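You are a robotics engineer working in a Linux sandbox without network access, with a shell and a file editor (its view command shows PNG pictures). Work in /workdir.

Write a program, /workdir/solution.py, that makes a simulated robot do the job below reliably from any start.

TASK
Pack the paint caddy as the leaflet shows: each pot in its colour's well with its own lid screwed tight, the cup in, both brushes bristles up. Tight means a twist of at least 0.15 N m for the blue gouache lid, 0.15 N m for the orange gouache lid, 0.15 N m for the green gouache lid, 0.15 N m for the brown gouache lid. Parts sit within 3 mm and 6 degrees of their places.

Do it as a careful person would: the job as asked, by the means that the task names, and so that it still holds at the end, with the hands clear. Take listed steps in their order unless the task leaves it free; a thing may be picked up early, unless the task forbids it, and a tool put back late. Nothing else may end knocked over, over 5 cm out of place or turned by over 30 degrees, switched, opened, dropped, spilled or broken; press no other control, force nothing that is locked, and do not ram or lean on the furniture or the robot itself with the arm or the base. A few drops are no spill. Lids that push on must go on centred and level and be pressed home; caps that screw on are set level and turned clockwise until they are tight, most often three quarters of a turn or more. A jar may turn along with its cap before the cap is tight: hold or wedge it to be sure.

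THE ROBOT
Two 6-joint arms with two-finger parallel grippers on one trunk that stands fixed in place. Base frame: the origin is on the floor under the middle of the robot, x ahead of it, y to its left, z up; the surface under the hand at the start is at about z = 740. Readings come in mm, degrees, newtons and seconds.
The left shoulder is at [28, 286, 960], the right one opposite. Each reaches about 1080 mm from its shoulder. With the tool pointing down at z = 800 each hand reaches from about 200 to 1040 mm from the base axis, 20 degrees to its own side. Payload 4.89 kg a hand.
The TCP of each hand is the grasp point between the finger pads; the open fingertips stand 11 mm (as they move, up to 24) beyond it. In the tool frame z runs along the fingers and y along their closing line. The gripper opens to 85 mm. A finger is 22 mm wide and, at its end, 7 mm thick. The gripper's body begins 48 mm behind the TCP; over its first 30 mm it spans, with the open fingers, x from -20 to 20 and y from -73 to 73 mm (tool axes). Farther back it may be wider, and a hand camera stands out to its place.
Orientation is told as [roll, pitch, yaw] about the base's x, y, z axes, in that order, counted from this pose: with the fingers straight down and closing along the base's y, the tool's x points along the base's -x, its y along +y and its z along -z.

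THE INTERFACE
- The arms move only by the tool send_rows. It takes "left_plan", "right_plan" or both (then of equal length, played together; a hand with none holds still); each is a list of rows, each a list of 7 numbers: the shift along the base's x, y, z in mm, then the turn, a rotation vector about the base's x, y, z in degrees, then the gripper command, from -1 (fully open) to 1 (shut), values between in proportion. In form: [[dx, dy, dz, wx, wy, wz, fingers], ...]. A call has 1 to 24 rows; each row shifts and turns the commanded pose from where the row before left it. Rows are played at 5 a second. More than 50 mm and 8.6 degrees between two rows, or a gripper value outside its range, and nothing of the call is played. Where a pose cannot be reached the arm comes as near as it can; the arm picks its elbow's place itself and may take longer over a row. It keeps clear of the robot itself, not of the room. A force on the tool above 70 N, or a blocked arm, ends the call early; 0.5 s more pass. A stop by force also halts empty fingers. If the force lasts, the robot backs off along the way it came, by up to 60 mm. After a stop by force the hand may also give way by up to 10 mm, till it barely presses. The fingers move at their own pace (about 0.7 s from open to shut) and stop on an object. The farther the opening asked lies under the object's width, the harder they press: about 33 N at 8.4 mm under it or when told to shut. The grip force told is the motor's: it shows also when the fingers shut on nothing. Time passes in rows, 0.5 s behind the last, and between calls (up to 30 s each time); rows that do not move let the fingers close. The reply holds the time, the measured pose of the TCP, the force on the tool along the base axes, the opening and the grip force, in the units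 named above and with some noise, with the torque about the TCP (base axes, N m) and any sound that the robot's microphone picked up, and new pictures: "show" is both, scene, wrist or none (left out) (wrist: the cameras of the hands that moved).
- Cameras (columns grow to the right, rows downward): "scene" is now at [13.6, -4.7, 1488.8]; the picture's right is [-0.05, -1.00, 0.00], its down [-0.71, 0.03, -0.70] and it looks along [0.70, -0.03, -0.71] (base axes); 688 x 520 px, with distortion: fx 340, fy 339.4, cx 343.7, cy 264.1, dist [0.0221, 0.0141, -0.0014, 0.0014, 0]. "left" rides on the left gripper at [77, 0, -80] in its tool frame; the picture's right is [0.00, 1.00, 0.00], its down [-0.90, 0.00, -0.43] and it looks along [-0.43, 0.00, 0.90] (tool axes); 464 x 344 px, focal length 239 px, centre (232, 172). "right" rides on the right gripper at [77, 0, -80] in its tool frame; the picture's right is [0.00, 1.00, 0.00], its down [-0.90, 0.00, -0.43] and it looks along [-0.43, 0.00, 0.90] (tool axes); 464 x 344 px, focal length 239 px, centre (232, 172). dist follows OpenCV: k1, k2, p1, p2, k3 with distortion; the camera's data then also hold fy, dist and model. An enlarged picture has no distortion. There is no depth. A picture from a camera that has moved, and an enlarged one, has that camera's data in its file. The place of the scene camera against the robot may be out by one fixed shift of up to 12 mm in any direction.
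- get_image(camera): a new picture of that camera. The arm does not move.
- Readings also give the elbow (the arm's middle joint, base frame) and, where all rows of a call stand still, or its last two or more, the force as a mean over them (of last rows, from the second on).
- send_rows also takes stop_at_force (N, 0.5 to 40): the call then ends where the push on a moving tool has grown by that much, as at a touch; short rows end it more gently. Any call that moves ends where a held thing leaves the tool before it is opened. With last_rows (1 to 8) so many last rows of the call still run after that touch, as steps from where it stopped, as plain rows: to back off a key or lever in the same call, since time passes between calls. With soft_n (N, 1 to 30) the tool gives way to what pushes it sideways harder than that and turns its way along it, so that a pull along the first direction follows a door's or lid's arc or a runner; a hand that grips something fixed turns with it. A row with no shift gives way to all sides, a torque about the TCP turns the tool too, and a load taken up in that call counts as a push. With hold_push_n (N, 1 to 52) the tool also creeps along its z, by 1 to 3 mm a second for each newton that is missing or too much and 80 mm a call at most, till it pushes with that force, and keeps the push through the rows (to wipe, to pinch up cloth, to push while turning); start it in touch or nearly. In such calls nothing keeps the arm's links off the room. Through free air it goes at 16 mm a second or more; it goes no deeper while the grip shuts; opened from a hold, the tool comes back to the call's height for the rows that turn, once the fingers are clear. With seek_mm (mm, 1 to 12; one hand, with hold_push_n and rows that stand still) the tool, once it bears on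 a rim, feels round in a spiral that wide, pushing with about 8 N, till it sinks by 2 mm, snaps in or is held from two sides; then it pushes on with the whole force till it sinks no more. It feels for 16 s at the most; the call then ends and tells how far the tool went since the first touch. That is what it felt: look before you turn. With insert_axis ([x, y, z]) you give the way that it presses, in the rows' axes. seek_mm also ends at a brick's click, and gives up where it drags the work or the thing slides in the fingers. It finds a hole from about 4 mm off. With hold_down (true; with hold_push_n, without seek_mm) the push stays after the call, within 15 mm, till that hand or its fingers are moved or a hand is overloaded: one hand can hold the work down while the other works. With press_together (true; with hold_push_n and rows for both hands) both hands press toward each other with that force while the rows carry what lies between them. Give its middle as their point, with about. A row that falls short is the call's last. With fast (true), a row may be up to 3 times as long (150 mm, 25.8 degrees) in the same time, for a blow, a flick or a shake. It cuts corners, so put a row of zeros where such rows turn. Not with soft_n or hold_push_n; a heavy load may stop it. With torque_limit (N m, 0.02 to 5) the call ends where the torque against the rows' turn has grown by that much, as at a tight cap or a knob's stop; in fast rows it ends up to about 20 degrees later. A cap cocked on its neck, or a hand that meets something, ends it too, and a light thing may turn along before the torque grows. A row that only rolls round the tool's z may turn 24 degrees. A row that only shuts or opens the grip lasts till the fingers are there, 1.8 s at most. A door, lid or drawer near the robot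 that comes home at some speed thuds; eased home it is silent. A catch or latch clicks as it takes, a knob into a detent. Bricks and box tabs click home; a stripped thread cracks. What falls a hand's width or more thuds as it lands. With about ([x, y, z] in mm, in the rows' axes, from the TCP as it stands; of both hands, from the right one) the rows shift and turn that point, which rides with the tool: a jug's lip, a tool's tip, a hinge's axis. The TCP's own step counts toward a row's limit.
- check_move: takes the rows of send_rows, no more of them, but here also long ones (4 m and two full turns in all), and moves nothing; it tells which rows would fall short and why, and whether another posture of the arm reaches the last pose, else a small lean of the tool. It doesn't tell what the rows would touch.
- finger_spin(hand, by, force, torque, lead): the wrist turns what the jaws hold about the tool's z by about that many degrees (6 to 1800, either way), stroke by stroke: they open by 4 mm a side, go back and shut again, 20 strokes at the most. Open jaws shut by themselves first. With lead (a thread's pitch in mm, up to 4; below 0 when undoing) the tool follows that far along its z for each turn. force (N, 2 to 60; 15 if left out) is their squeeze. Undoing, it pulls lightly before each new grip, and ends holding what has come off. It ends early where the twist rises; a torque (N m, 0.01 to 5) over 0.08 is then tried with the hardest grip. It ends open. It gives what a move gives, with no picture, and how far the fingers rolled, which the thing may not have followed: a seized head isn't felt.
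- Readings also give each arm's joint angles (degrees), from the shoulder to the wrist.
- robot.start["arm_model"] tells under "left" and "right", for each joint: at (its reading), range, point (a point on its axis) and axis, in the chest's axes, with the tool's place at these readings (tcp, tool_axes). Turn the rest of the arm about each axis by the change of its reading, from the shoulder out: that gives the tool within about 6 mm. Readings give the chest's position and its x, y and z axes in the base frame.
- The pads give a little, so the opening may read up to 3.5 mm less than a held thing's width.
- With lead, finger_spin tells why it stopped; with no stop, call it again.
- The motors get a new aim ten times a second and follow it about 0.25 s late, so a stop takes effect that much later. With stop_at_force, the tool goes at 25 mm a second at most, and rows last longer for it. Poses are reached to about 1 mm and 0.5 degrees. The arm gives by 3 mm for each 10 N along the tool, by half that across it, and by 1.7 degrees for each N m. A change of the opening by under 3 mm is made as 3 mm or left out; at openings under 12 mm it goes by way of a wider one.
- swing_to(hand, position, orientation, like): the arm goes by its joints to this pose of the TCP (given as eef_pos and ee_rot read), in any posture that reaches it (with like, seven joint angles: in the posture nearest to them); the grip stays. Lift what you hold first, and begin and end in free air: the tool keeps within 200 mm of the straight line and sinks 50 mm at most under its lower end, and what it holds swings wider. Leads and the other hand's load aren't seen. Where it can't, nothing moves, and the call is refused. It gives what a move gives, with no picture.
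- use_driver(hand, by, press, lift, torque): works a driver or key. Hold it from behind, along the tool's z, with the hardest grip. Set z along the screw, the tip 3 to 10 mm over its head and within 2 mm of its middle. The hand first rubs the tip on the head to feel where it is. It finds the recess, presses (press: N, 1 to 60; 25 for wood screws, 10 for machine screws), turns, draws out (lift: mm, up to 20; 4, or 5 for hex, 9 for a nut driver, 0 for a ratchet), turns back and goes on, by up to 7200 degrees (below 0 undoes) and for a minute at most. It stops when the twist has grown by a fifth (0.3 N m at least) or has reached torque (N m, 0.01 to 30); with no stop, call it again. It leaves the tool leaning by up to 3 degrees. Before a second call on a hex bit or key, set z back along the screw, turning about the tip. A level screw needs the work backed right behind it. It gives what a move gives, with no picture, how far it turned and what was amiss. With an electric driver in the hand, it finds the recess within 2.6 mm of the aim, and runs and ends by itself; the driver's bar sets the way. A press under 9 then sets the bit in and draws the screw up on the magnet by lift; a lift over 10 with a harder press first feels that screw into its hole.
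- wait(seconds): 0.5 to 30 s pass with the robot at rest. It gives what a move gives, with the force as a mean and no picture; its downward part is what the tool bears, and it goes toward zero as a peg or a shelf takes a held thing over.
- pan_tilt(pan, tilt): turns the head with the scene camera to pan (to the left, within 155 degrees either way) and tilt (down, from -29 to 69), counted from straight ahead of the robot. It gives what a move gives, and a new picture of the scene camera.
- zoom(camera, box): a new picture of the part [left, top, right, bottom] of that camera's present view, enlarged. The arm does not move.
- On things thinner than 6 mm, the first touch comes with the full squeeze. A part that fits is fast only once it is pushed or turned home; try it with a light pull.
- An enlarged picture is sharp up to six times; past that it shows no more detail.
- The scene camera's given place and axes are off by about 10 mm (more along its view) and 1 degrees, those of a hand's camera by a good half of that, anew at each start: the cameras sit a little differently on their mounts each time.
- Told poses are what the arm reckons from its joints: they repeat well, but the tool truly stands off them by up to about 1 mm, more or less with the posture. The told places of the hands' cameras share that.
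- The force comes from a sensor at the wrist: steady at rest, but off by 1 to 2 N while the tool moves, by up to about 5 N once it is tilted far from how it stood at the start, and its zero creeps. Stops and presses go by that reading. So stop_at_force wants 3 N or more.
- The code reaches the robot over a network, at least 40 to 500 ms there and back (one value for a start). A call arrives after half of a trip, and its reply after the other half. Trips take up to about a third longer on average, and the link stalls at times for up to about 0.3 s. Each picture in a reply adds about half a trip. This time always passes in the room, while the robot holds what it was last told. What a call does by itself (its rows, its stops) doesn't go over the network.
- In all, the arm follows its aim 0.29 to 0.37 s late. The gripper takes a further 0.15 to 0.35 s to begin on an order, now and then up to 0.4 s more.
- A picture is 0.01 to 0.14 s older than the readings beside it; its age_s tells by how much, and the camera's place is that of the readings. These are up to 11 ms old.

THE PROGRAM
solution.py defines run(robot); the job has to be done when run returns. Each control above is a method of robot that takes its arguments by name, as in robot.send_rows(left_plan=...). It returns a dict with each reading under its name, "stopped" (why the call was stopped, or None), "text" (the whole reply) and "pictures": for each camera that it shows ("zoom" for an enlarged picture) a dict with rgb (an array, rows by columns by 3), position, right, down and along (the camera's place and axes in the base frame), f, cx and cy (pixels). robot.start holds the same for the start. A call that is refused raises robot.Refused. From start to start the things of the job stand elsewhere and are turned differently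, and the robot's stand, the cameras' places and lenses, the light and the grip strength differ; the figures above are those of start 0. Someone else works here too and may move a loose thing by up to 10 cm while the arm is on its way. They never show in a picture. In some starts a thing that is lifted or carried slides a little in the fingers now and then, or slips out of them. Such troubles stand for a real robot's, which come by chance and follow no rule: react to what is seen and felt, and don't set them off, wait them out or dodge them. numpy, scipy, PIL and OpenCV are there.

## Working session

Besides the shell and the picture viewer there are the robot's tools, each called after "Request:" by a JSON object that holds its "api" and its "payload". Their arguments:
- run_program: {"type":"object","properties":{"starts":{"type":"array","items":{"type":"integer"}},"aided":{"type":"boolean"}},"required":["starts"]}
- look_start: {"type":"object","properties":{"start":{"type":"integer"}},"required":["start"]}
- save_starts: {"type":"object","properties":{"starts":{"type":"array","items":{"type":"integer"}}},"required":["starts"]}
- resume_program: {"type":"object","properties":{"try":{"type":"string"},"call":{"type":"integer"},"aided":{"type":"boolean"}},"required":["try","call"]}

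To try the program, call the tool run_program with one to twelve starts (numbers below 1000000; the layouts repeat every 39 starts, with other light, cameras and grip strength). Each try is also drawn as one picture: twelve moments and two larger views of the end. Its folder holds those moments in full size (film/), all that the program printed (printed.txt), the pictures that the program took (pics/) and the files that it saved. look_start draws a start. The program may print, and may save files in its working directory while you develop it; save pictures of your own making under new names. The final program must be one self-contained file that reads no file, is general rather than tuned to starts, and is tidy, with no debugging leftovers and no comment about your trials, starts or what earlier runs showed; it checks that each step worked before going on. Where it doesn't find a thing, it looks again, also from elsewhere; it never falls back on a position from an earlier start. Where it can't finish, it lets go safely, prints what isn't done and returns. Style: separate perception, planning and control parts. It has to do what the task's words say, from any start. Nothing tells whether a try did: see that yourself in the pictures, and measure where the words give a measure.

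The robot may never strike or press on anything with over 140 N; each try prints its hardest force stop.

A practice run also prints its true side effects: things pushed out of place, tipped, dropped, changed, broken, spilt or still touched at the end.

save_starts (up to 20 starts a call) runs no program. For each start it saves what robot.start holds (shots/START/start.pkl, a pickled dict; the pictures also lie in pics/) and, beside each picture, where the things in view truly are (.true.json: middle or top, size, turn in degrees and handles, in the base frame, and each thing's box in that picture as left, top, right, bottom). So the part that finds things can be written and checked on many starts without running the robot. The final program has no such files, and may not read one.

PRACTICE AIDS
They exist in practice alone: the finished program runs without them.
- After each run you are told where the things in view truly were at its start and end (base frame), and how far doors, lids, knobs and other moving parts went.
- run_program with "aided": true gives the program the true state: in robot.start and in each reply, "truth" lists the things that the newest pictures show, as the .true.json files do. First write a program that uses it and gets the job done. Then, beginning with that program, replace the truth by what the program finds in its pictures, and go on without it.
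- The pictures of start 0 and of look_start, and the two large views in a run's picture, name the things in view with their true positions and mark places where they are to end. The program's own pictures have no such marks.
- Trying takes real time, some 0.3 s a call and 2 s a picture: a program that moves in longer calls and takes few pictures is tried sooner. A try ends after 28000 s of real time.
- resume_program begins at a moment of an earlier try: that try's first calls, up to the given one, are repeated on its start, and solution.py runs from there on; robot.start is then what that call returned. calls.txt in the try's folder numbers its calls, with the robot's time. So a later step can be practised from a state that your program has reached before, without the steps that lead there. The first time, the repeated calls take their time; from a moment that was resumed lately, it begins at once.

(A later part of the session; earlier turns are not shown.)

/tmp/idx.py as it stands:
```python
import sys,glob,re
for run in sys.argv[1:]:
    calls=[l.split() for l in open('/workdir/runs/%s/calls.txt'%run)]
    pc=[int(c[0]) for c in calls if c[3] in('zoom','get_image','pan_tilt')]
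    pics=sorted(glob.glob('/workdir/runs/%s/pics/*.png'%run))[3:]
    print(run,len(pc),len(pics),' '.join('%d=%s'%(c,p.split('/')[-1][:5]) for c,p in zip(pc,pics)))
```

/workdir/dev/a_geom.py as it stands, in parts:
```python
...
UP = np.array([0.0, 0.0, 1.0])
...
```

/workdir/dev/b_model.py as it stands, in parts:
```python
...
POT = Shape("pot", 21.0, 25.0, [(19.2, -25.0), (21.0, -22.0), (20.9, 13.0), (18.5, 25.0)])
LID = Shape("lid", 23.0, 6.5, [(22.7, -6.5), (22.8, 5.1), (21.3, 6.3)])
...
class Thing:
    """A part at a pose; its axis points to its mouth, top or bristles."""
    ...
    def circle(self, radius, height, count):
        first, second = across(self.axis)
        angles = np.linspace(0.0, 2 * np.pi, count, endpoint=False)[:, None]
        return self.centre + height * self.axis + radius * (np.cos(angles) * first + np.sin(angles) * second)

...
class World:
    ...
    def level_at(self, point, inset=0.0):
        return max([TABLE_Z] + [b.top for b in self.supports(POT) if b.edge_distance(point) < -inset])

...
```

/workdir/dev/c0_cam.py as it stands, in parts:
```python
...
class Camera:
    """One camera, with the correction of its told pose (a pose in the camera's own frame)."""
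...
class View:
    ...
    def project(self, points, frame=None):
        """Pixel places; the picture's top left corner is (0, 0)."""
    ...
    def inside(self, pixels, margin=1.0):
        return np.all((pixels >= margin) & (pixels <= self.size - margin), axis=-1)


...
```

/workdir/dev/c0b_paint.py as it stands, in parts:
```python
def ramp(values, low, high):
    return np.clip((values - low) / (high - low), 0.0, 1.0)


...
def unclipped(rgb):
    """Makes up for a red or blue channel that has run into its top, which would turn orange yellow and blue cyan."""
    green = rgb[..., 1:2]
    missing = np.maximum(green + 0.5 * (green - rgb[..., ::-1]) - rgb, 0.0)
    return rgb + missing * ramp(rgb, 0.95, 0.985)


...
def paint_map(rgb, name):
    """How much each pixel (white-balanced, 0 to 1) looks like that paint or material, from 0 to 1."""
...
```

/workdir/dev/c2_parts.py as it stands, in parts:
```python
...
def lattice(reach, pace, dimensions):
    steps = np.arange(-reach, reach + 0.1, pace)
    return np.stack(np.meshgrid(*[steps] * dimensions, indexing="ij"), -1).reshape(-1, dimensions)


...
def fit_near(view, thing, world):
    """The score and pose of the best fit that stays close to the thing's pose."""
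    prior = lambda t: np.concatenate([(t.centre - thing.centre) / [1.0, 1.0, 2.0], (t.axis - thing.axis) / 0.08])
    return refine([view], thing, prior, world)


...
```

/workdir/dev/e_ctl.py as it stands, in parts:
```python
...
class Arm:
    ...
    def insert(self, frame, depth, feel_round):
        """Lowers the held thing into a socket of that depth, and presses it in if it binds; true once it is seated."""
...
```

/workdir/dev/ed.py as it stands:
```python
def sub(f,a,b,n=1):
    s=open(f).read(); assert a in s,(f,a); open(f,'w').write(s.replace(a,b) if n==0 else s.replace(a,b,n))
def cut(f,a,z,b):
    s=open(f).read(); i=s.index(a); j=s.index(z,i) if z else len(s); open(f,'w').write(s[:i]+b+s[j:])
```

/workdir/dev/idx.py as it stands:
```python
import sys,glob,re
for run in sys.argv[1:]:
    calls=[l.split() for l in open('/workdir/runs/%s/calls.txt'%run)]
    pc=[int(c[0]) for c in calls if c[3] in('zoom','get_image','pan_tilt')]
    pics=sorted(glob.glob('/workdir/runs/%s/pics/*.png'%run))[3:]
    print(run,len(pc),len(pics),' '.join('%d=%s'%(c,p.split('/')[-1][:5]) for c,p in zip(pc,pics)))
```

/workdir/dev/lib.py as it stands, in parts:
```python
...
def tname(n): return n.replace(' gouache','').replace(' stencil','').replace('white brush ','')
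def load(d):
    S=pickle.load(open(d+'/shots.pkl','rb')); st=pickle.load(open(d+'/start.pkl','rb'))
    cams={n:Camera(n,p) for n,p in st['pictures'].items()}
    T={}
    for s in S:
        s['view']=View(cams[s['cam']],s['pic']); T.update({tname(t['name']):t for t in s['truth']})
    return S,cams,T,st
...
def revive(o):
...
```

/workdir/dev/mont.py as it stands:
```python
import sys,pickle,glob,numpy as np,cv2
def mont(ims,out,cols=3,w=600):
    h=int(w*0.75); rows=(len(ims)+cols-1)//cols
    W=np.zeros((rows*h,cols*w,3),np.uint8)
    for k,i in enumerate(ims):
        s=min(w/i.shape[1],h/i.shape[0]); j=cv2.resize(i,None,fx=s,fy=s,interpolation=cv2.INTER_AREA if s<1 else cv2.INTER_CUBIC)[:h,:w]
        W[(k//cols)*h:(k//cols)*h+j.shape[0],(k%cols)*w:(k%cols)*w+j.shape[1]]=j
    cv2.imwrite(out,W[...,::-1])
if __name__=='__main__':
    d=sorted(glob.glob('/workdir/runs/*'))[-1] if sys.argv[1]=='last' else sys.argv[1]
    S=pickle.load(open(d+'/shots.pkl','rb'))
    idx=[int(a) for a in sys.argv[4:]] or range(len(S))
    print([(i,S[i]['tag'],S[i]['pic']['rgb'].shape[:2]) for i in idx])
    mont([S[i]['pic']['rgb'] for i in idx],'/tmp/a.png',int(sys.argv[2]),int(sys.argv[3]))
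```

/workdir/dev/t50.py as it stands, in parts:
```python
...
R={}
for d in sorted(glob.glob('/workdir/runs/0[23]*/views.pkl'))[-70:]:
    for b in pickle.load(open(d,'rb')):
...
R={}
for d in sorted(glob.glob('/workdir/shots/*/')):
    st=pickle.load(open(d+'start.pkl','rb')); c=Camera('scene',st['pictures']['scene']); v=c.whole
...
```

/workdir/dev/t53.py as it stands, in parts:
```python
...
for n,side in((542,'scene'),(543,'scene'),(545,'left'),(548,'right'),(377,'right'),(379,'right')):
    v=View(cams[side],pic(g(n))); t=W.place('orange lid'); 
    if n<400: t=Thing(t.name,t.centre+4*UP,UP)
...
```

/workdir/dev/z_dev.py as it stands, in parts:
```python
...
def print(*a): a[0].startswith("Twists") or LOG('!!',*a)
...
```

View /tmp/s.png

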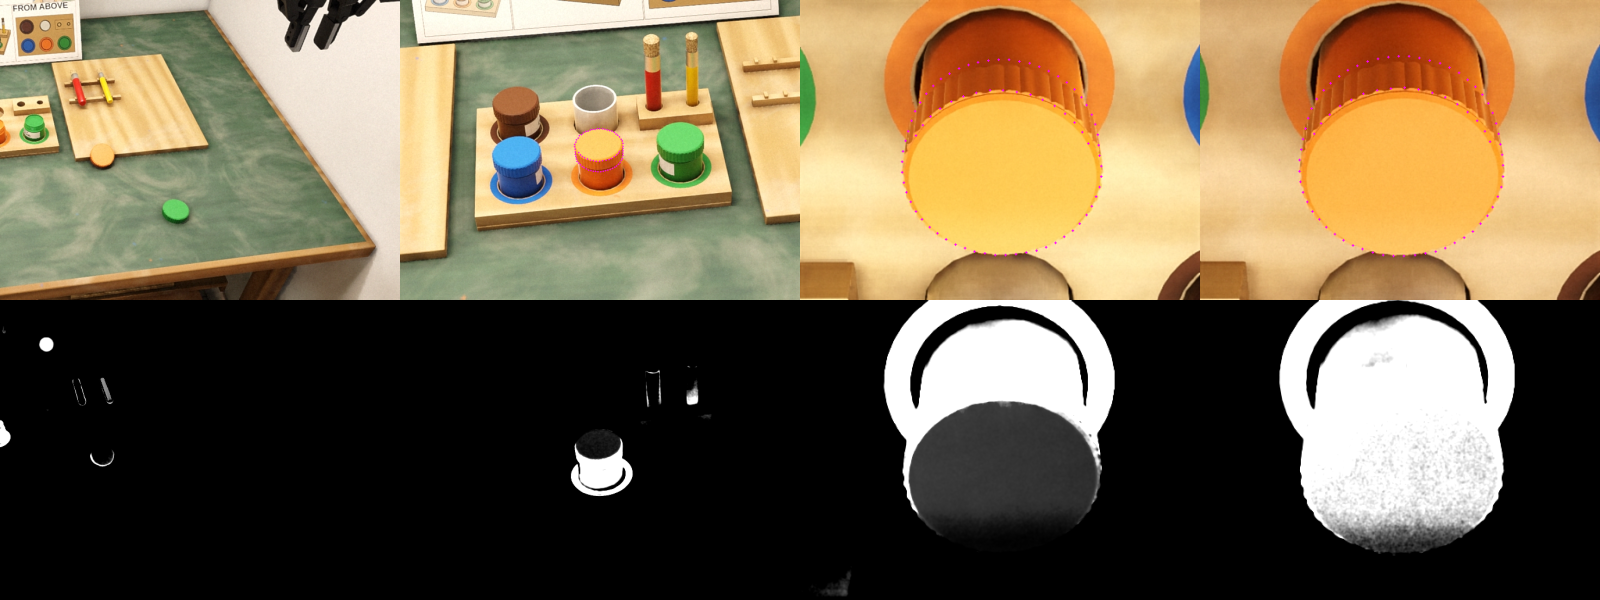

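```bash
cd /workdir/dev; cat > t54.py <<'EOF'
from lib import *
O,Wd,Y=[],[],[]
def cols(v,px):
    sm=cv2.GaussianBlur(v.rgb.astype(np.float32)/255,(0,0),.8); px=px[v.inside(px,3)].astype(int); return sm[px[:,1],px[:,0]]
def add(L,v,px,tag):
    for c in cols(v,px): L.append((*c,*v.camera.gains,v.camera.name=='scene',tag))
for d in sorted(glob.glob('/workdir/runs/0[23]*/views.pkl')):
    try: B=pickle.load(open(d,'rb'))
    except Exception: continue
    tag=int(d.split('start')[1].split('/')[0])
    for b in B:
        raw=pickle.loads(b); t=raw.get('seen')
        if not t or raw['tag']=='held': continue
        s=revive(raw); t=s['seen']; v=s['view']; q=s['T'].get(t.name); W=s['world']
        if not q or np.linalg.norm(t.centre-q['centre'])>4: continue
        if t.colour=='orange' and t.tilt<35: add(O,v,v.project(t.circle(10,t.shape.half,6)),tag)
        if t.colour=='yellow': 
            add(Y,v,v.project(t.centre+np.arange(-15,10,5)[:,None]*t.axis),tag)
        if t.colour in('blue','green') and t.shape is LID and t.tilt<3 and W.level_at(t.centre,45)==752:
            add(Wd,v,v.project(t.circle(33,-6,12)),tag)
for d in sorted(glob.glob('/workdir/shots/*/')):
    st=pickle.load(open(d+'start.pkl','rb')); tag=int(d.split('/')[-2])
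    for cam in('scene','left','right'):
        v=Camera(cam,st['pictures'][cam]).whole; f=d+'pics/000_%s.true.json'%cam
        if not os.path.exists(f): continue
        T=json.load(open(f))['things']; boxes=[t['box'] for t in T if 'board' not in t['name']]
        for t in T:
            l,u,r,b=t['box']
            if tname(t['name'])=='orange lid': add(O,v,np.array([[(l+r)/2,(u+b)/2-.1*(b-u)]]),tag)
            if 'board' in t['name']:
                px=v.project(np.array(t['centre'])+np.pad(lattice(100,33,2),((0,0),(0,1))))
                px=px[[all(not(B[0]-6<p[0]<B[2]+6 and B[1]-6<p[1]<B[3]+6) for B in boxes) for p in px]]
                if len(px): add(Wd,v,px,tag)
pickle.dump([np.array(x) for x in(O,Wd,Y)],open('/workdir/dev/cols.pkl','wb'))
im=np.full((620,1240,3),255,np.uint8)
for L,c in((Wd,(150,150,150)),(Y,(0,170,0)),(O,(0,0,255))):
    for x in L:
        if x[0]<.93: continue
        r,g,b=np.array(x[:3])*x[3:6]
        cv2.circle(im,(int((g-.4)*1000)+620*int(not x[6]),int(610-b/g*600)),2,c,-1)
for k in(0,620):
    for g in np.arange(.4,1.01,.1): cv2.putText(im,'%.1f'%g,(int((g-.4)*1000)+k,615),0,.4,0)
    for q in np.arange(.1,1,.1): cv2.putText(im,'%.1f -'%q,(k,int(614-q*600)),0,.4,0)
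    cv2.circle(im,(int(431+k*0),int(610-110/212*600)),6,(255,0,0),2)
cv2.imwrite('/tmp/s.png',im); print(len(O),len(Wd),len(Y))
EOF
OMP_NUM_THREADS=1 timeout 570 python3 t54.py
```

```text
Traceback (most recent call last):
  File "/workdir/dev/t54.py", line 26, in <module>
    T=json.load(open(f))['things']; boxes=[t['box'] for t in T if 'board' not in t['name']]
                                           ~^^^^^^^
KeyError: 'box'
```

View /tmp/s.png

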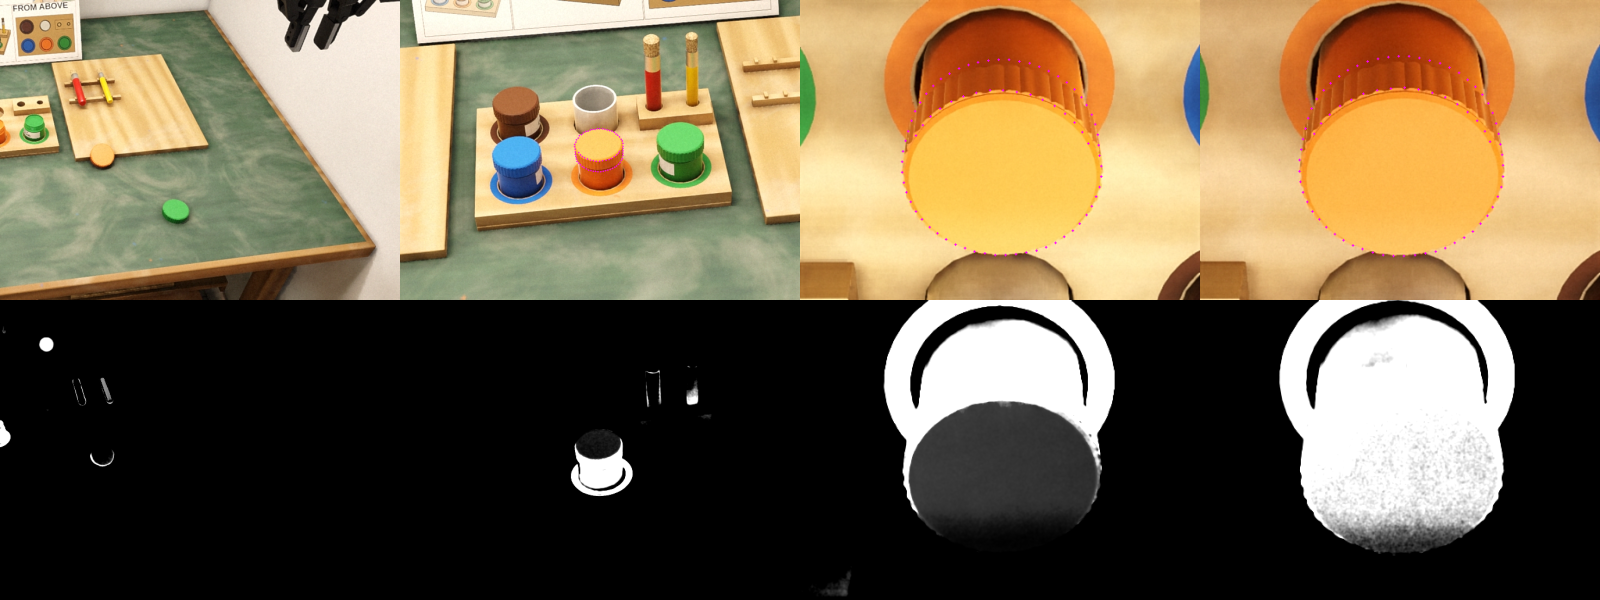

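```bash
cd /workdir/dev; sed -i "s/T=json.load(open(f))\['things'\];/T=[t for t in json.load(open(f))['things'] if 'box' in t];/" t54.py; OMP_NUM_THREADS=1 timeout 570 python3 t54.py && python3 -c "
import cv2; im=cv2.imread('/tmp/s.png'); cv2.imwrite('/tmp/s2.png',cv2.resize(im,None,fx=.8,fy=.8,interpolation=cv2.INTER_AREA))"
```

```text
1110 13053 385
```

View /tmp/s2.png

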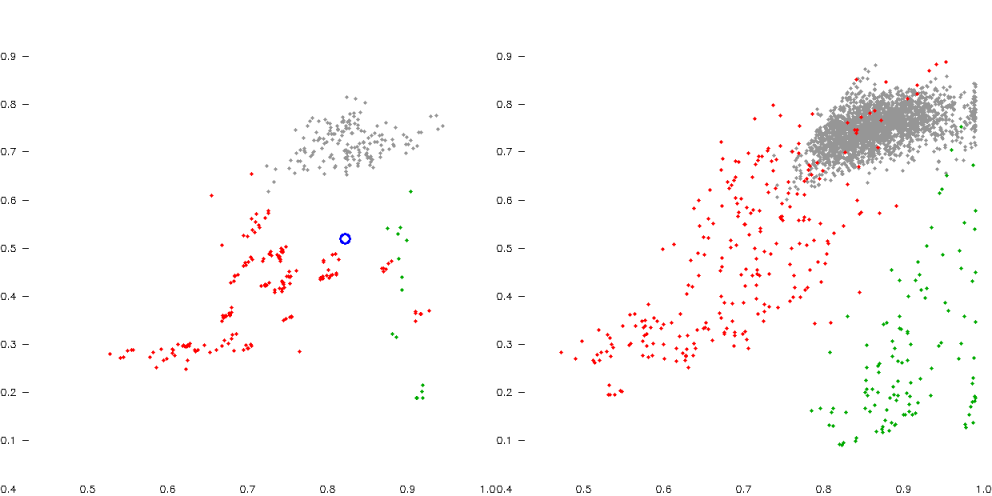

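```bash
cd /workdir/dev; cat > /tmp/e.py <<'EOF'
import sys; sys.path.insert(0,'.')
from ed import *
sub('c0b_paint.py', '''    green = rgb[..., 1:2]
    missing = np.maximum(green + 0.5 * (green - rgb[..., ::-1]) - rgb, 0.0)
''', '''    green, opposite = rgb[..., 1:2], rgb[..., ::-1]
    slope = 0.5 + 0.5 * ramp(opposite / (green + 0.001), 0.62, 0.55)  # paints are stronger in colour than wood
    missing = np.maximum(green + slope * (green - opposite) - rgb, 0.0)
''')
EOF
python3 /tmp/e.py; cat > t55.py <<'EOF'
import lib
from lib import *
def old(rgb):
    g=rgb[...,1:2]; return rgb+np.maximum(g+.5*(g-rgb[...,::-1])-rgb,0)*ramp(rgb,.95,.985)
new=unclipped
for L,n in zip(pickle.load(open('cols.pkl','rb')),('orange','wood','yellow')):
    L=L[L[:,0]>.93].astype(np.float32)
    print(n,len(L),[round(float((paint_map((f(L[None,:,:3])*L[None,:,3:6]).astype(np.float32),'bright orange')>.5).mean()),4) for f in(old,new)])
R={}
for d in sorted(glob.glob('/workdir/runs/03[389]*/views.pkl')):
    for b in pickle.load(open(d,'rb')):
        raw=pickle.loads(b); t=raw.get('seen')
        if not t or raw['tag'] not in('is_at','look') or t['name'].split()[0] not in('orange','blue','thick','brown'): continue
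        s=revive(raw); t=s['seen']; v=s['view']; W=s['world']; r=[]
        for f in(old,new):
            lib.unclipped=f; v.maps={}; r.append(fit_near(v,t,W)[0])
            if t.shape is POT and s['tag']=='is_at': 
                lid=Thing(t.colour+' lid',t.centre+(25-3+4)*UP,UP); r.append(fit_near(v,lid,W)[0])
        R.setdefault((t.name,s['tag']),[]).append(r)
for k in sorted(R):
    a=np.array(R[k]); h=a.shape[1]//2; print(k,len(a),'min',a.min(0)[[0,h]],'change',(a[:,h]-a[:,0]).min().round(2),(a[:,h]-a[:,0]).max().round(2),('as lid max',a.max(0)[[1,3]]) if h==2 else '')
EOF
OMP_NUM_THREADS=1 timeout 550 python3 t55.py > /tmp/a.txt & OMP_NUM_THREADS=1 timeout 550 python3 t53.py | grep -v rgb; wait; cat /tmp/a.txt
```

```text
542 scene 0.55 [0.19 0.51 0.34]
543 scene 0.54 [0.25 0.57 0.27]
545 left 0.54 [-0.12  0.59  0.57]
548 right 0.54 [0.07 0.64 0.45]
377 right 0.23 [-1.44  0.41 -3.04]
379 right 0.36 [-0.74 -3.15  0.52]
table 0.5490196078431373
254 [('0.42', array([779., -29., 767.]), 0)]
255 [('0.19', array([ 900., -290.,  759.]), 0), ('0.53', array([781., -30., 767.]), 0), ('0.49', array([ 708., -225.,  762.]), 50)]
256 [('0.10', array([777., -28., 793.]), 0)]
orange 413 [0.7627, 0.8136]
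wood 2458 [0.0, 0.0]
yellow 131 [0.6107, 0.8473]
('blue lid', 'is_at') 30 min [0.55 0.55] change 0.0 0.0 
('blue lid', 'look') 12 min [0.69 0.69] change 0.0 0.0 
('blue pot', 'is_at') 10 min [0.65 0.65] change 0.0 0.0 ('as lid max', array([0.34, 0.34]))
('blue pot', 'look') 14 min [0.6 0.6] change 0.0 0.0 
('brown lid', 'is_at') 31 min [0.51 0.51] change 0.0 0.0 
('brown lid', 'look') 10 min [0.64 0.64] change 0.0 0.0 
('brown pot', 'is_at') 10 min [0.6 0.6] change 0.0 0.0 ('as lid max', array([0.35, 0.35]))
('brown pot', 'look') 12 min [0.43 0.43] change 0.0 0.0 
('orange lid', 'is_at') 30 min [0.47 0.47] change -0.0 0.05 
('orange lid', 'look') 11 min [0.44 0.44] change -0.0 0.0 
('orange pot', 'is_at') 10 min [0.42 0.42] change 0.0 0.0 ('as lid max', array([0.33, 0.33]))
('orange pot', 'look') 15 min [0.52 0.52] change -0.0 0.0 
('thick brush', 'is_at') 20 min [0.37 0.37] change 0.0 0.0 
('thick brush', 'look') 21 min [0.7 0.7] change 0.0 0.0 
```

```bash
cd /workdir/dev; ls; cat build.sh; wc -l ../solution.py; diff ../solution.py v3_clean.txt && echo same
```

```text
a_geom.py
b_model.py
build.sh
c0_cam.py
c0b_paint.py
c1_caddy.py
c2_parts.py
c3_bench.py
c4_sight.py
collect.py
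cols.pkl
d_plan.py
e1.py
e2.py
e3.py
e4.py
e_ctl.py
e_job.py
ed.py
idx.py
lg.py
lg2.py
lib.py
m1.py
m2.py
mont.py
pm.py
sh.py
t1.py
t10.py
t11.py
t12.py
t13.py
t14.py
t15.py
t16.py
t2.py
t20.py
t21.py
t22.py
t23.py
t24.py
t25.py
t26.py
t27.py
t28.py
t29.py
t3.py
t30.py
t31.py
t32.py
t33.py
t34.py
t35.py
t36.py
t37.py
t4.py
t40.py
t41.py
t42.py
t43.py
t44.py
t45.py
t46.py
t47.py
t48.py
t49.py
t5.py
t50.py
t51.py
t52.py
t53.py
t54.py
t55.py
t6.py
t7.py
t8.py
t9.py
truth.py
unused.py
v1_clean.txt
v2_clean.txt
v3_clean.txt
x1.py
x_lib.py
z_cock.py
z_dev.py
z_drop.py
z_lean.py
#!/bin/bash
cd /workdir/dev; cat $(ls [a-e]*_*.py | LC_ALL=C sort) $* > ../solution.py; python3 -m py_compile ../solution.py && wc -l ../solution.py
2306 ../solution.py
same
```

```bash
cd /workdir; cat runs/040_start498/printed.txt; python3 dev/idx.py 040_start498 | head -150
```

```text
Trouble: the fingers missed the brown pot
Trouble: the cup may not be where it seemed to be
Trouble: the cup may not be where it seemed to be
The caddy is packed.
Twists (N m): brown lid 0.28, blue lid 0.28, orange lid 0.28, green lid 0.28
040_start498 268 268 3=004_s 4=005_z 5=006_z 6=007_z 7=008_z 8=009_z 9=010_z 10=011_z 11=012_z 13=015_l 15=017_l 17=020_l 20=024_r 22=026_r 24=029_r 26=031_z 27=032_z 28=033_z 29=034_z 30=036_z 31=037_z 32=038_z 33=039_z 34=040_z 35=041_z 36=042_z 37=043_z 38=045_z 39=046_z 41=049_z 49=059_z 50=060_z 51=061_z 52=062_z 53=063_z 54=064_z 55=065_z 57=068_l 60=072_l 63=076_z 69=084_r 74=090_z 76=093_z 77=094_z 78=095_z 80=097_z 86=105_r 91=111_z 93=113_z 94=114_z 95=115_z 97=118_z 103=125_l 108=131_z 110=133_z 111=134_z 112=135_z 114=138_z 120=145_r 125=150_z 127=153_z 128=154_z 129=155_z 131=157_z 137=164_r 142=169_z 144=172_z 171=203_z 172=204_z 173=205_z 175=207_z 181=214_r 186=219_z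 188=222_z 215=252_z 216=253_z 217=254_z 219=256_z 225=263_r 230=268_z 232=270_z 259=300_z 260=301_z 261=302_z 263=304_z 269=310_r 274=316_z 276=318_z 309=353_z 310=354_z 311=355_z 312=356_z 314=359_l 317=362_l 319=364_z 321=366_l 324=369_r 326=372_z 328=374_l 331=377_l 333=379_z 335=381_l 338=384_l 340=387_z 342=389_l 345=392_l 347=394_z 349=396_r 352=400_r 354=402_z 356=404_r 359=407_r 361=409_z 363=411_l 366=415_l 368=417_z 370=419_l 373=422_l 375=424_z 377=426_l 380=430_l 382=432_z 384=434_l 386=436_l 388=438_z 390=440_r 393=443_r 395=446_z 398=449_l 401=452_l 403=454_z 405=456_r 408=459_r 410=461_z 413=464_r 416=468_r 418=470_z 421=473_l 424=476_l 426=478_z 429=481_l 432=485_l 434=487_z 437=490_r 440=493_r 442=495_z 445=498_l 448=501_l 450=503_z 452=505_r 454=507_r 456=510_z 458=512_r 460=514_r 462=516_z 464=518_r 467=521_r 470=524_z 472=526_z 473=527_z 474=528_z 475=529_z 476=530_z 478=532_l 481=536_l 483=538_z 485=540_l 488=543_l 490=545_z 492=547_l 495=550_r 497=552_z 499=555_l 502=558_l 504=560_z 506=562_l 509=565_l 511=567_z 513=569_l 516=572_l 518=575_z 520=577_r 523=580_r 525=582_z 527=584_r 530=587_r 532=589_z 534=591_l 537=594_l 539=596_z 541=599_l 544=602_l 546=604_z 548=606_l 551=609_l 553=611_z 555=613_l 557=615_l 559=617_z 561=619_r 564=623_r 566=625_z 569=628_l 572=631_l 574=633_z 576=635_r 579=638_r 581=640_z 584=643_r 587=646_r 589=649_z 592=652_l 595=655_l 597=657_z 600=660_l 603=663_l 605=665_z 608=668_r 611=671_r 613=673_z 616=676_l 619=679_l 621=682_z 623=684_r 625=686_r 627=688_z 629=690_r 631=692_r 633=694_z 635=696_r 638=699_r 641=702_z 648=709_l 657=719_z 660=722_z 661=723_z 662=724_z 663=725_z 664=726_z 666=728_l 669=731_l 672=734_z 678=740_r 683=745_z 685=747_z 686=748_z 687=749_z 689=751_z 695=758_r 701=764_z 707=770_r 712=775_z 714=777_z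 715=778_z 716=779_z 718=781_z 724=787_r 730=793_z 736=799_r 741=805_z 743=807_z 744=808_z 745=809_z 746=810_z 747=811_z 748=812_z 749=813_z 750=814_z
```

```bash
cd /workdir/dev; cat e_job.py
```

```text
# ======================================================================================
# The job
# ======================================================================================

STEPS = ([c + " pot" for c in COLOURS], [c + " lid" for c in COLOURS], ["cup"], ["thick brush", "thin brush"])
SOCKET_DEPTH = {"pot": 14.5, "cup": 14.5, "lid": 5.5, "brush": 30.0}
HEAD_AIMS = ((-8.0, 44.0), (0.0, 48.0), (-16.0, 40.0))
MOST_FAILURES = 8

# A lid is run down in a grip and tightened with the fingertips on its top, where they can push hard enough
# to keep the pot from turning in its well. Each pair is a push (N) and the torque (N m) that ends the turn.
RUN_DOWN = (10.0, 0.1)
TIGHTENING = ((27.0, 0.28), (27.0, 0.28), (30.0, 0.27), (30.0, 0.25), (30.0, 0.23), (30.0, 0.22))
MOST_TURN = 800.0


class Job:
    def __init__(self, robot):
        self.world, self.eyes = World(), Eyes(robot)
        readings = dict(robot.start)
        self.arms = {side: Arm(robot, readings, side, self.world) for side in ("left", "right")}
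        self.planners = {side: arm.planner for side, arm in self.arms.items()}
        self.sight = Sight(self.eyes, self.world)
        # A fit that breaks down on an odd picture counts as a failed step, too.
        self.mishaps = (Trouble, robot.Refused, ArithmeticError, LookupError, ValueError, cv2.error)
        self.done, self.doubted, self.twists = set(), [], {}
        self.failures = dict.fromkeys(PARTS, 0)

    def use(self, side):
        """That arm, with the other one out of its way."""
        self.arms["left" if side == "right" else "right"].park()
        return self.arms[side]

    def park(self):
        for arm in self.arms.values():
            arm.park()

    # ---- getting to know the scene

    def prepare(self):
        self.park()
        for aim in HEAD_AIMS:
            self.eyes.aim_head(*aim)
            if self.sight.find_caddy() is not None:
                break
        else:
            raise Trouble("the caddy is not in sight")
        self.sight.measure_furniture()
        self.calibrate()
        self.sight.measure_furniture()

    def calibrate(self):
        """Finds how the three cameras sit, by showing each of them the caddy's rings."""
        world = self.world
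        for _ in range(3):
            sightings, middle = [self.sight.find_caddy()], world.caddy[:3, 3] + CADDY_SIZE[2] * UP
            for side, arm in self.arms.items():
                views = []
                for yaw, distance, lean in ((-70, 250.0, 0), (0, 290.0, 20), (70, 250.0, 0)):
                    frame = arm.planner.viewpoint(middle, distance, yaw, lean)
                    if frame is not None:
                        self.use(side).travel(frame, FULL_OPENING)
                        views.append(self.eyes.whole(side, arm.state))
                self.eyes.cameras[side].balance(views)
                sightings += [ring_sighting(view, world.caddy) for view in views]
            self.park()
            sightings = [s for s in sightings + [ring_sighting(self.sight.caddy_view(world.caddy), world.caddy)] if s]
            names = [s.view.camera.name for s in sightings]
            if all(names.count(name) >= 2 for name in self.eyes.cameras):
                caddy = calibrate(sightings, world.caddy)
                if max(np.std(s.misses(caddy)) for s in sightings) < 2.0:
                    world.caddy = caddy
                    return
            for camera in self.eyes.cameras.values():
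                camera.error = np.eye(4)
        raise Trouble("the cameras could not be calibrated on the caddy")

    def locate(self, name):
        """Brings the model up to date from the head. A part that was lost or rests oddly is looked at from all sides."""
        world, sight = self.world, self.sight
        self.park()
        sight.follow_caddy()
        known = world.things.get(name)
        sight.review([n for n in PARTS if not world.is_placed(n)])
        thing = world.things.get(name)
        if thing and (thing is known and world.is_placed(name) or thing.is_plain and name not in world.unaccounted):
            return
        world.things.pop(name, None)
        hints = [spot for spot in (thing and thing.centre, world.unaccounted.get(name)) if spot is not None]
        for point in search_points(world, hints):
            seen = self.look_round(name, point)
            if seen is not None and flat_distance(seen.centre, point) > 60.0:
                seen = self.look_round(name, seen.centre) or seen
            if seen is not None:
                world.things[name] = seen
                world.unaccounted.pop(name, None)
                return
        sight.phantoms.clear()
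        if thing is None:
            self.failures[name] += 2
            raise Trouble("the %s is nowhere to be seen" % name)
        world.things[name] = thing

    def look_round(self, name, point):
        """The part as the head and a hand, from two more sides, show it near that point; or None."""
        point = np.array([*point[:2], TABLE_Z + 25.0])
        self.park()
        views = [self.eyes.close_up("scene", cube(point, [130.0, 130.0, 30.0]))]
        for side, frame in viewpoints(self.planners, point):
            with suppress(Trouble):
                self.use(side).travel(frame, FULL_OPENING)
                views.append(self.eyes.whole(side, self.arms[side].state))
        return self.sight.examine(views, name, point) if len(views) > 1 else None

    def confirm(self, thing):
        """Whether the head's camera or a hand's shows the thing at that pose."""
        if self.sight.is_at(thing):
            return True
        for side, planner in self.planners.items():
            frame = planner.viewpoint(thing.centre, 220.0, 0.0, 10.0, spread=90)
            if frame is not None:
                self.use(side).travel(frame, FULL_OPENING)
                if self.sight.is_at(thing, self.arms[side]):
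                    return True
        return False

    # ---- moving one part

    def fetch(self, name, plan):
        """Takes the part in a hand, for the move that `plan` gives; gives the arm and that move."""
        world = self.world
        for _ in range(4):
            thing = world.things[name]
            move = plan(self.planners, world, thing)
            if move is None:
                raise Blocked("no grasp on the " + name)
            arm = self.use(move.side)
            arm.travel(backed(move.grasp, APPROACH), move.opening)
            sighted = self.sight.closer_look(arm, thing)
            if sighted is None:
                self.doubt(thing)
            seen = world.things[name] = sighted or thing
            grasp = following(move.grasp, thing, seen)
            grasp = shifted(grasp, max(min(seen.lowest, world.level_at(seen.centre)) + 1.2
                                       - lowest_point(grasp, 2 * seen.shape.radius), 0.0) * UP)
            if is_near(seen, thing) and angle_between(seen.axis, thing.axis) < 7.0 and arm.planner.taking(seen, grasp):
                try:
                    arm.pick(seen, grasp, move.opening)
                except Trouble:
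                    self.sight.phantoms += [] if sighted else [thing]
                    self.lose(name, seen.centre)
                    raise
                del world.things[name]
                return arm, move
        raise Trouble("the %s could not be lined up with the fingers" % name)

    def lose(self, name, spot):
        """Takes a part out of the model, and notes where to search for it first."""
        self.world.unaccounted[name] = spot
        self.done.discard(name)
        return self.world.things.pop(name, None)

    def doubt(self, thing):
        """Has the thing searched for anew, unless a search has already led back here."""
        if not any(is_near(thing, other) for other in self.doubted):
            self.doubted.append(thing)
            self.lose(thing.name, thing.centre)
            raise Trouble("the %s may not be where it seemed to be" % thing.name)

    def hover(self, arm, goal):
        """Carries the held thing to above the goal, and measures there how it sits in the fingers."""
        for _ in range(3):
            placing = arm.planner.placing(arm.load, goal) or arm.planner.placing(arm.load, goal, 0.6)
            if placing is None:
                raise Trouble("the %s can't be set down as it is held" % goal.name)
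            arm.travel(shifted(placing[1], HOVER * UP))
            if not arm.holds(goal.shape):
                raise Trouble("the %s slipped out" % goal.name)
            view = self.eyes.whole(arm.side, arm.state)
            seen = self.sight.held(view, arm.pose, arm.load) or arm.load.moved(arm.pose)
            arm.load = seen.moved(np.linalg.inv(arm.pose))
            if angle_between(seen.axis, goal.axis) < 5.0:
                return view
        raise Trouble("the %s keeps slipping" % goal.name)

    def release(self, arm, thing):
        arm.let_go(2 * thing.shape.radius + 10.0)
        self.world.things[thing.name] = thing
        self.world.unaccounted.pop(thing.name, None)
        arm.withdraw()

    def put_aside(self, arm, goal):
        self.hover(arm, goal)
        arm.lower(following(arm.pose, arm.load.moved(arm.pose), goal), 18.0)
        arm.unload()
        self.release(arm, goal)

    def put_in(self, arm, name):
        world, caddy_checked = self.world, False
        set_on = lambda t: Thing(name, t.centre + LID_TRAVEL * UP * (t.shape is LID), UP)
        for count in range(4):
            socket = self.sight.socket(self.hover(arm, set_on(world.place(name))), name)
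            if socket is None and not caddy_checked:
                arm.park()
                self.sight.follow_caddy()
                caddy_checked = True
                continue
            frame = following(arm.pose, arm.load.moved(arm.pose), set_on(socket or world.place(name)))
            depth = SOCKET_DEPTH[arm.load.shape.kind]
            if arm.insert(frame, depth, feel_round=count >= 2):
                break
            arm.nudge((depth + 10.0) * UP, step=8.0)
        else:
            raise Trouble("the %s does not go in" % name)
        placed = set_on(world.place(name))
        self.release(arm, placed)
        if not self.sight.is_at(placed, arm):
            self.park()
            self.sight.follow_caddy()
            if not self.confirm(world.things[name]):
                self.lose(name, placed.centre)
                raise Trouble("the %s did not stay in its place" % name)

    # ---- screwing a lid

    def screw(self, name):
        """Turns a lid that sits on its pot until it is tight."""
        world, opening = self.world, 2 * LID.radius + 12.0
        lid = world.things[name]
        options = [(plan, side) for side, p in self.planners.items() for plan in [p.stroke(lid, opening)] if plan]
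        if not options:
            raise Trouble("no hand can turn the " + name)
        near = lambda side: np.linalg.norm(self.arms[side].pose[:3, 3] - lid.centre) < 200.0
        (_, spin, lean, sweep), side = min(options, key=lambda o: o[0][0] - 5.0 * near(o[1]))
        arm = self.use(side)
        arm.travel(backed(gripping(lid, spin, lean, 0.0), APPROACH), opening)
        seen = self.sight.is_at(lid, arm)
        if seen is None:
            self.doubt(lid)
        lid = Thing(name, [*((seen or lid).centre[:2] + lid.centre[:2]) / 2, world.place(name).centre[2] + LID_TRAVEL], UP)
        try:
            self.run_down(arm, lid, spin, lean, sweep, opening)
            twist = next((torque for push, torque in TIGHTENING
                          if self.tighten(arm, name, spin, lean, lid.centre, push, torque)), None)
        except Trouble:
            arm.unload()
            arm.let_go(opening)
            self.lose(name, lid.centre)
            raise
        finally:
            arm.withdraw()
        world.things[name] = world.place(name)
        if twist is None:
            raise Trouble("the %s does not get tight" % name)
        self.twists[name] = twist

    def run_down(self, arm, lid, spin, lean, sweep, opening):
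        """Turns the lid stroke by stroke until it starts to bind."""
        grip = lambda at: gripping(lid, at, lean, -1.0)
        if not arm.reach_for(grip(spin)):
            raise Trouble("the fingers met something on their way to the " + lid.name)
        total, stopped = 0.0, False
        while not stopped and total < MOST_TURN:
            if not arm.close_on(LID) or arm.opening < 2 * LID.radius - 3.0:
                raise Trouble("the fingers missed the " + lid.name)
            turned, stopped = arm.twist(lid.centre, sweep, *RUN_DOWN, 8.0)
            if stopped and "torque" not in stopped:
                raise Trouble("the turn was cut short: " + stopped)
            total += turned
            arm.unload()
            arm.let_go(opening)
            arm.move([grip(at) for at in np.linspace(spin - turned, spin, 30)])

    def tighten(self, arm, name, spin, lean, centre, push, torque):
        """One short turn with the fingertips pressed on the lid's top; true where it ends at that torque."""
        top = np.array([*centre[:2], self.world.place(name).centre[2] + LID.half])
        frame = pressing(top, spin, lean)
        arm.nudge((frame[2, 3] + 10.0 - arm.pose[2, 3]) * UP, step=10.0)
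        arm.set_fingers(PRESS_OPENING)
        if abs(arm.lower(frame, 10.0)) > 3.0:
            raise Trouble("the %s is not down on its pot" % name)
        _, stopped = arm.twist(top, 36.0, push, torque, 3.0)
        arm.unload()
        return "torque" in stopped

    # ---- the whole job

    def pack(self, name):
        self.locate(name)
        for _ in range(5):
            if self.world.is_placed(name):
                if PARTS[name][0] is LID:
                    self.screw(name)
                self.done.add(name)
                return
            arm, move = self.fetch(name, plan_move)
            if flat_distance(move.goal.centre, self.world.place(name).centre) > 1.0:
                self.put_aside(arm, move.goal)
            else:
                self.put_in(arm, name)
        raise Trouble("the %s could not be brought to its place" % name)

    def move_aside(self, name):
        arm, move = self.fetch(name, plan_aside)
        self.done.discard(name)
        self.put_aside(arm, move.goal)

    def make_room(self, name):
        """Moves aside what hinders this part most. Where that was already packed, the part itself is cleared away too."""
        self.doubt(self.world.things[name])
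        for other in self.world.in_the_way(name) or self.world.neighbours(name):
            with suppress(Blocked):
                was_placed = self.world.is_placed(other)
                self.move_aside(other)
                if was_placed:
                    self.move_aside(name)
                return

    def free_hand(self, arm):
        """Sets down what the hand still holds, on a free spot if it can, and opens the fingers."""
        if arm.load is None:
            return
        thing = arm.load.moved(arm.pose)
        self.lose(thing.name, thing.centre)
        goals = chain(() if thing.shape.kind == "brush" else rests(self.world, thing, True), rests(self.world, thing, False))
        goal = next((g for g in goals if arm.planner.placing(arm.load, g)), None) if arm.holds(thing.shape) else None
        try:
            if goal is not None:
                self.put_aside(arm, goal)
                self.lose(thing.name, goal.centre)
                return
        except self.mishaps as mishap:
            print("Trouble:", mishap)
        if arm.load is not None and arm.holds(thing.shape):
            arm.nudge((TABLE_Z - lowest_point(arm.pose, arm.opening, arm.load)) * UP, step=5.0, stop_at_force=5.0)
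            arm.let_go(2 * thing.shape.radius + 10.0)
            arm.withdraw()
        arm.load = None
        arm.rest(2.0)

    def attempt(self, step, *arguments):
        """Runs a step; where it fails, the hands are freed. Gives the mishap, or None."""
        try:
            step(*arguments)
            return None
        except self.mishaps as mishap:
            print("Trouble:", mishap)
            for arm in self.arms.values():
                with suppress(*self.mishaps):
                    self.free_hand(arm)
            return mishap

    def is_due(self, name):
        shape, colour = PARTS[name]
        return (name not in self.done and self.failures[name] < MOST_FAILURES
                and (shape is not LID or colour + " pot" in self.done))

    def inspect(self):
        """Looks at all that is packed; what is not in its place is to be done anew."""
        self.park()
        self.sight.follow_caddy()
        for name in sorted(self.done):
            covered = PARTS[name][0] is POT and PARTS[name][1] + " lid" in self.done
            if not covered and not self.confirm(self.world.place(name)):
                self.failures[name] += 1
                self.lose(name, self.world.place(name).centre)
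            self.park()

    def run(self):
        if any(self.attempt(self.prepare) is None for _ in range(3)):
            while any(map(self.is_due, PARTS)):
                for step in STEPS:
                    while any(map(self.is_due, step)):
                        name = min(filter(self.is_due, step), key=lambda n: self.failures[n] // 2)
                        mishap = self.attempt(self.pack, name)
                        self.failures[name] += mishap is not None
                        if isinstance(mishap, Blocked):
                            self.attempt(self.make_room, name)
                self.attempt(self.inspect)
        self.attempt(self.park)
        self.report()

    def report(self):
        missing = [name for name in PARTS if name not in self.done]
        print("Not done: " + ", ".join(missing) if missing else "The caddy is packed.")
        print("Twists (N m):", ", ".join("%s %.2f" % pair for pair in self.twists.items() if pair[0] in self.done))


def run(robot):
    Job(robot).run()
```

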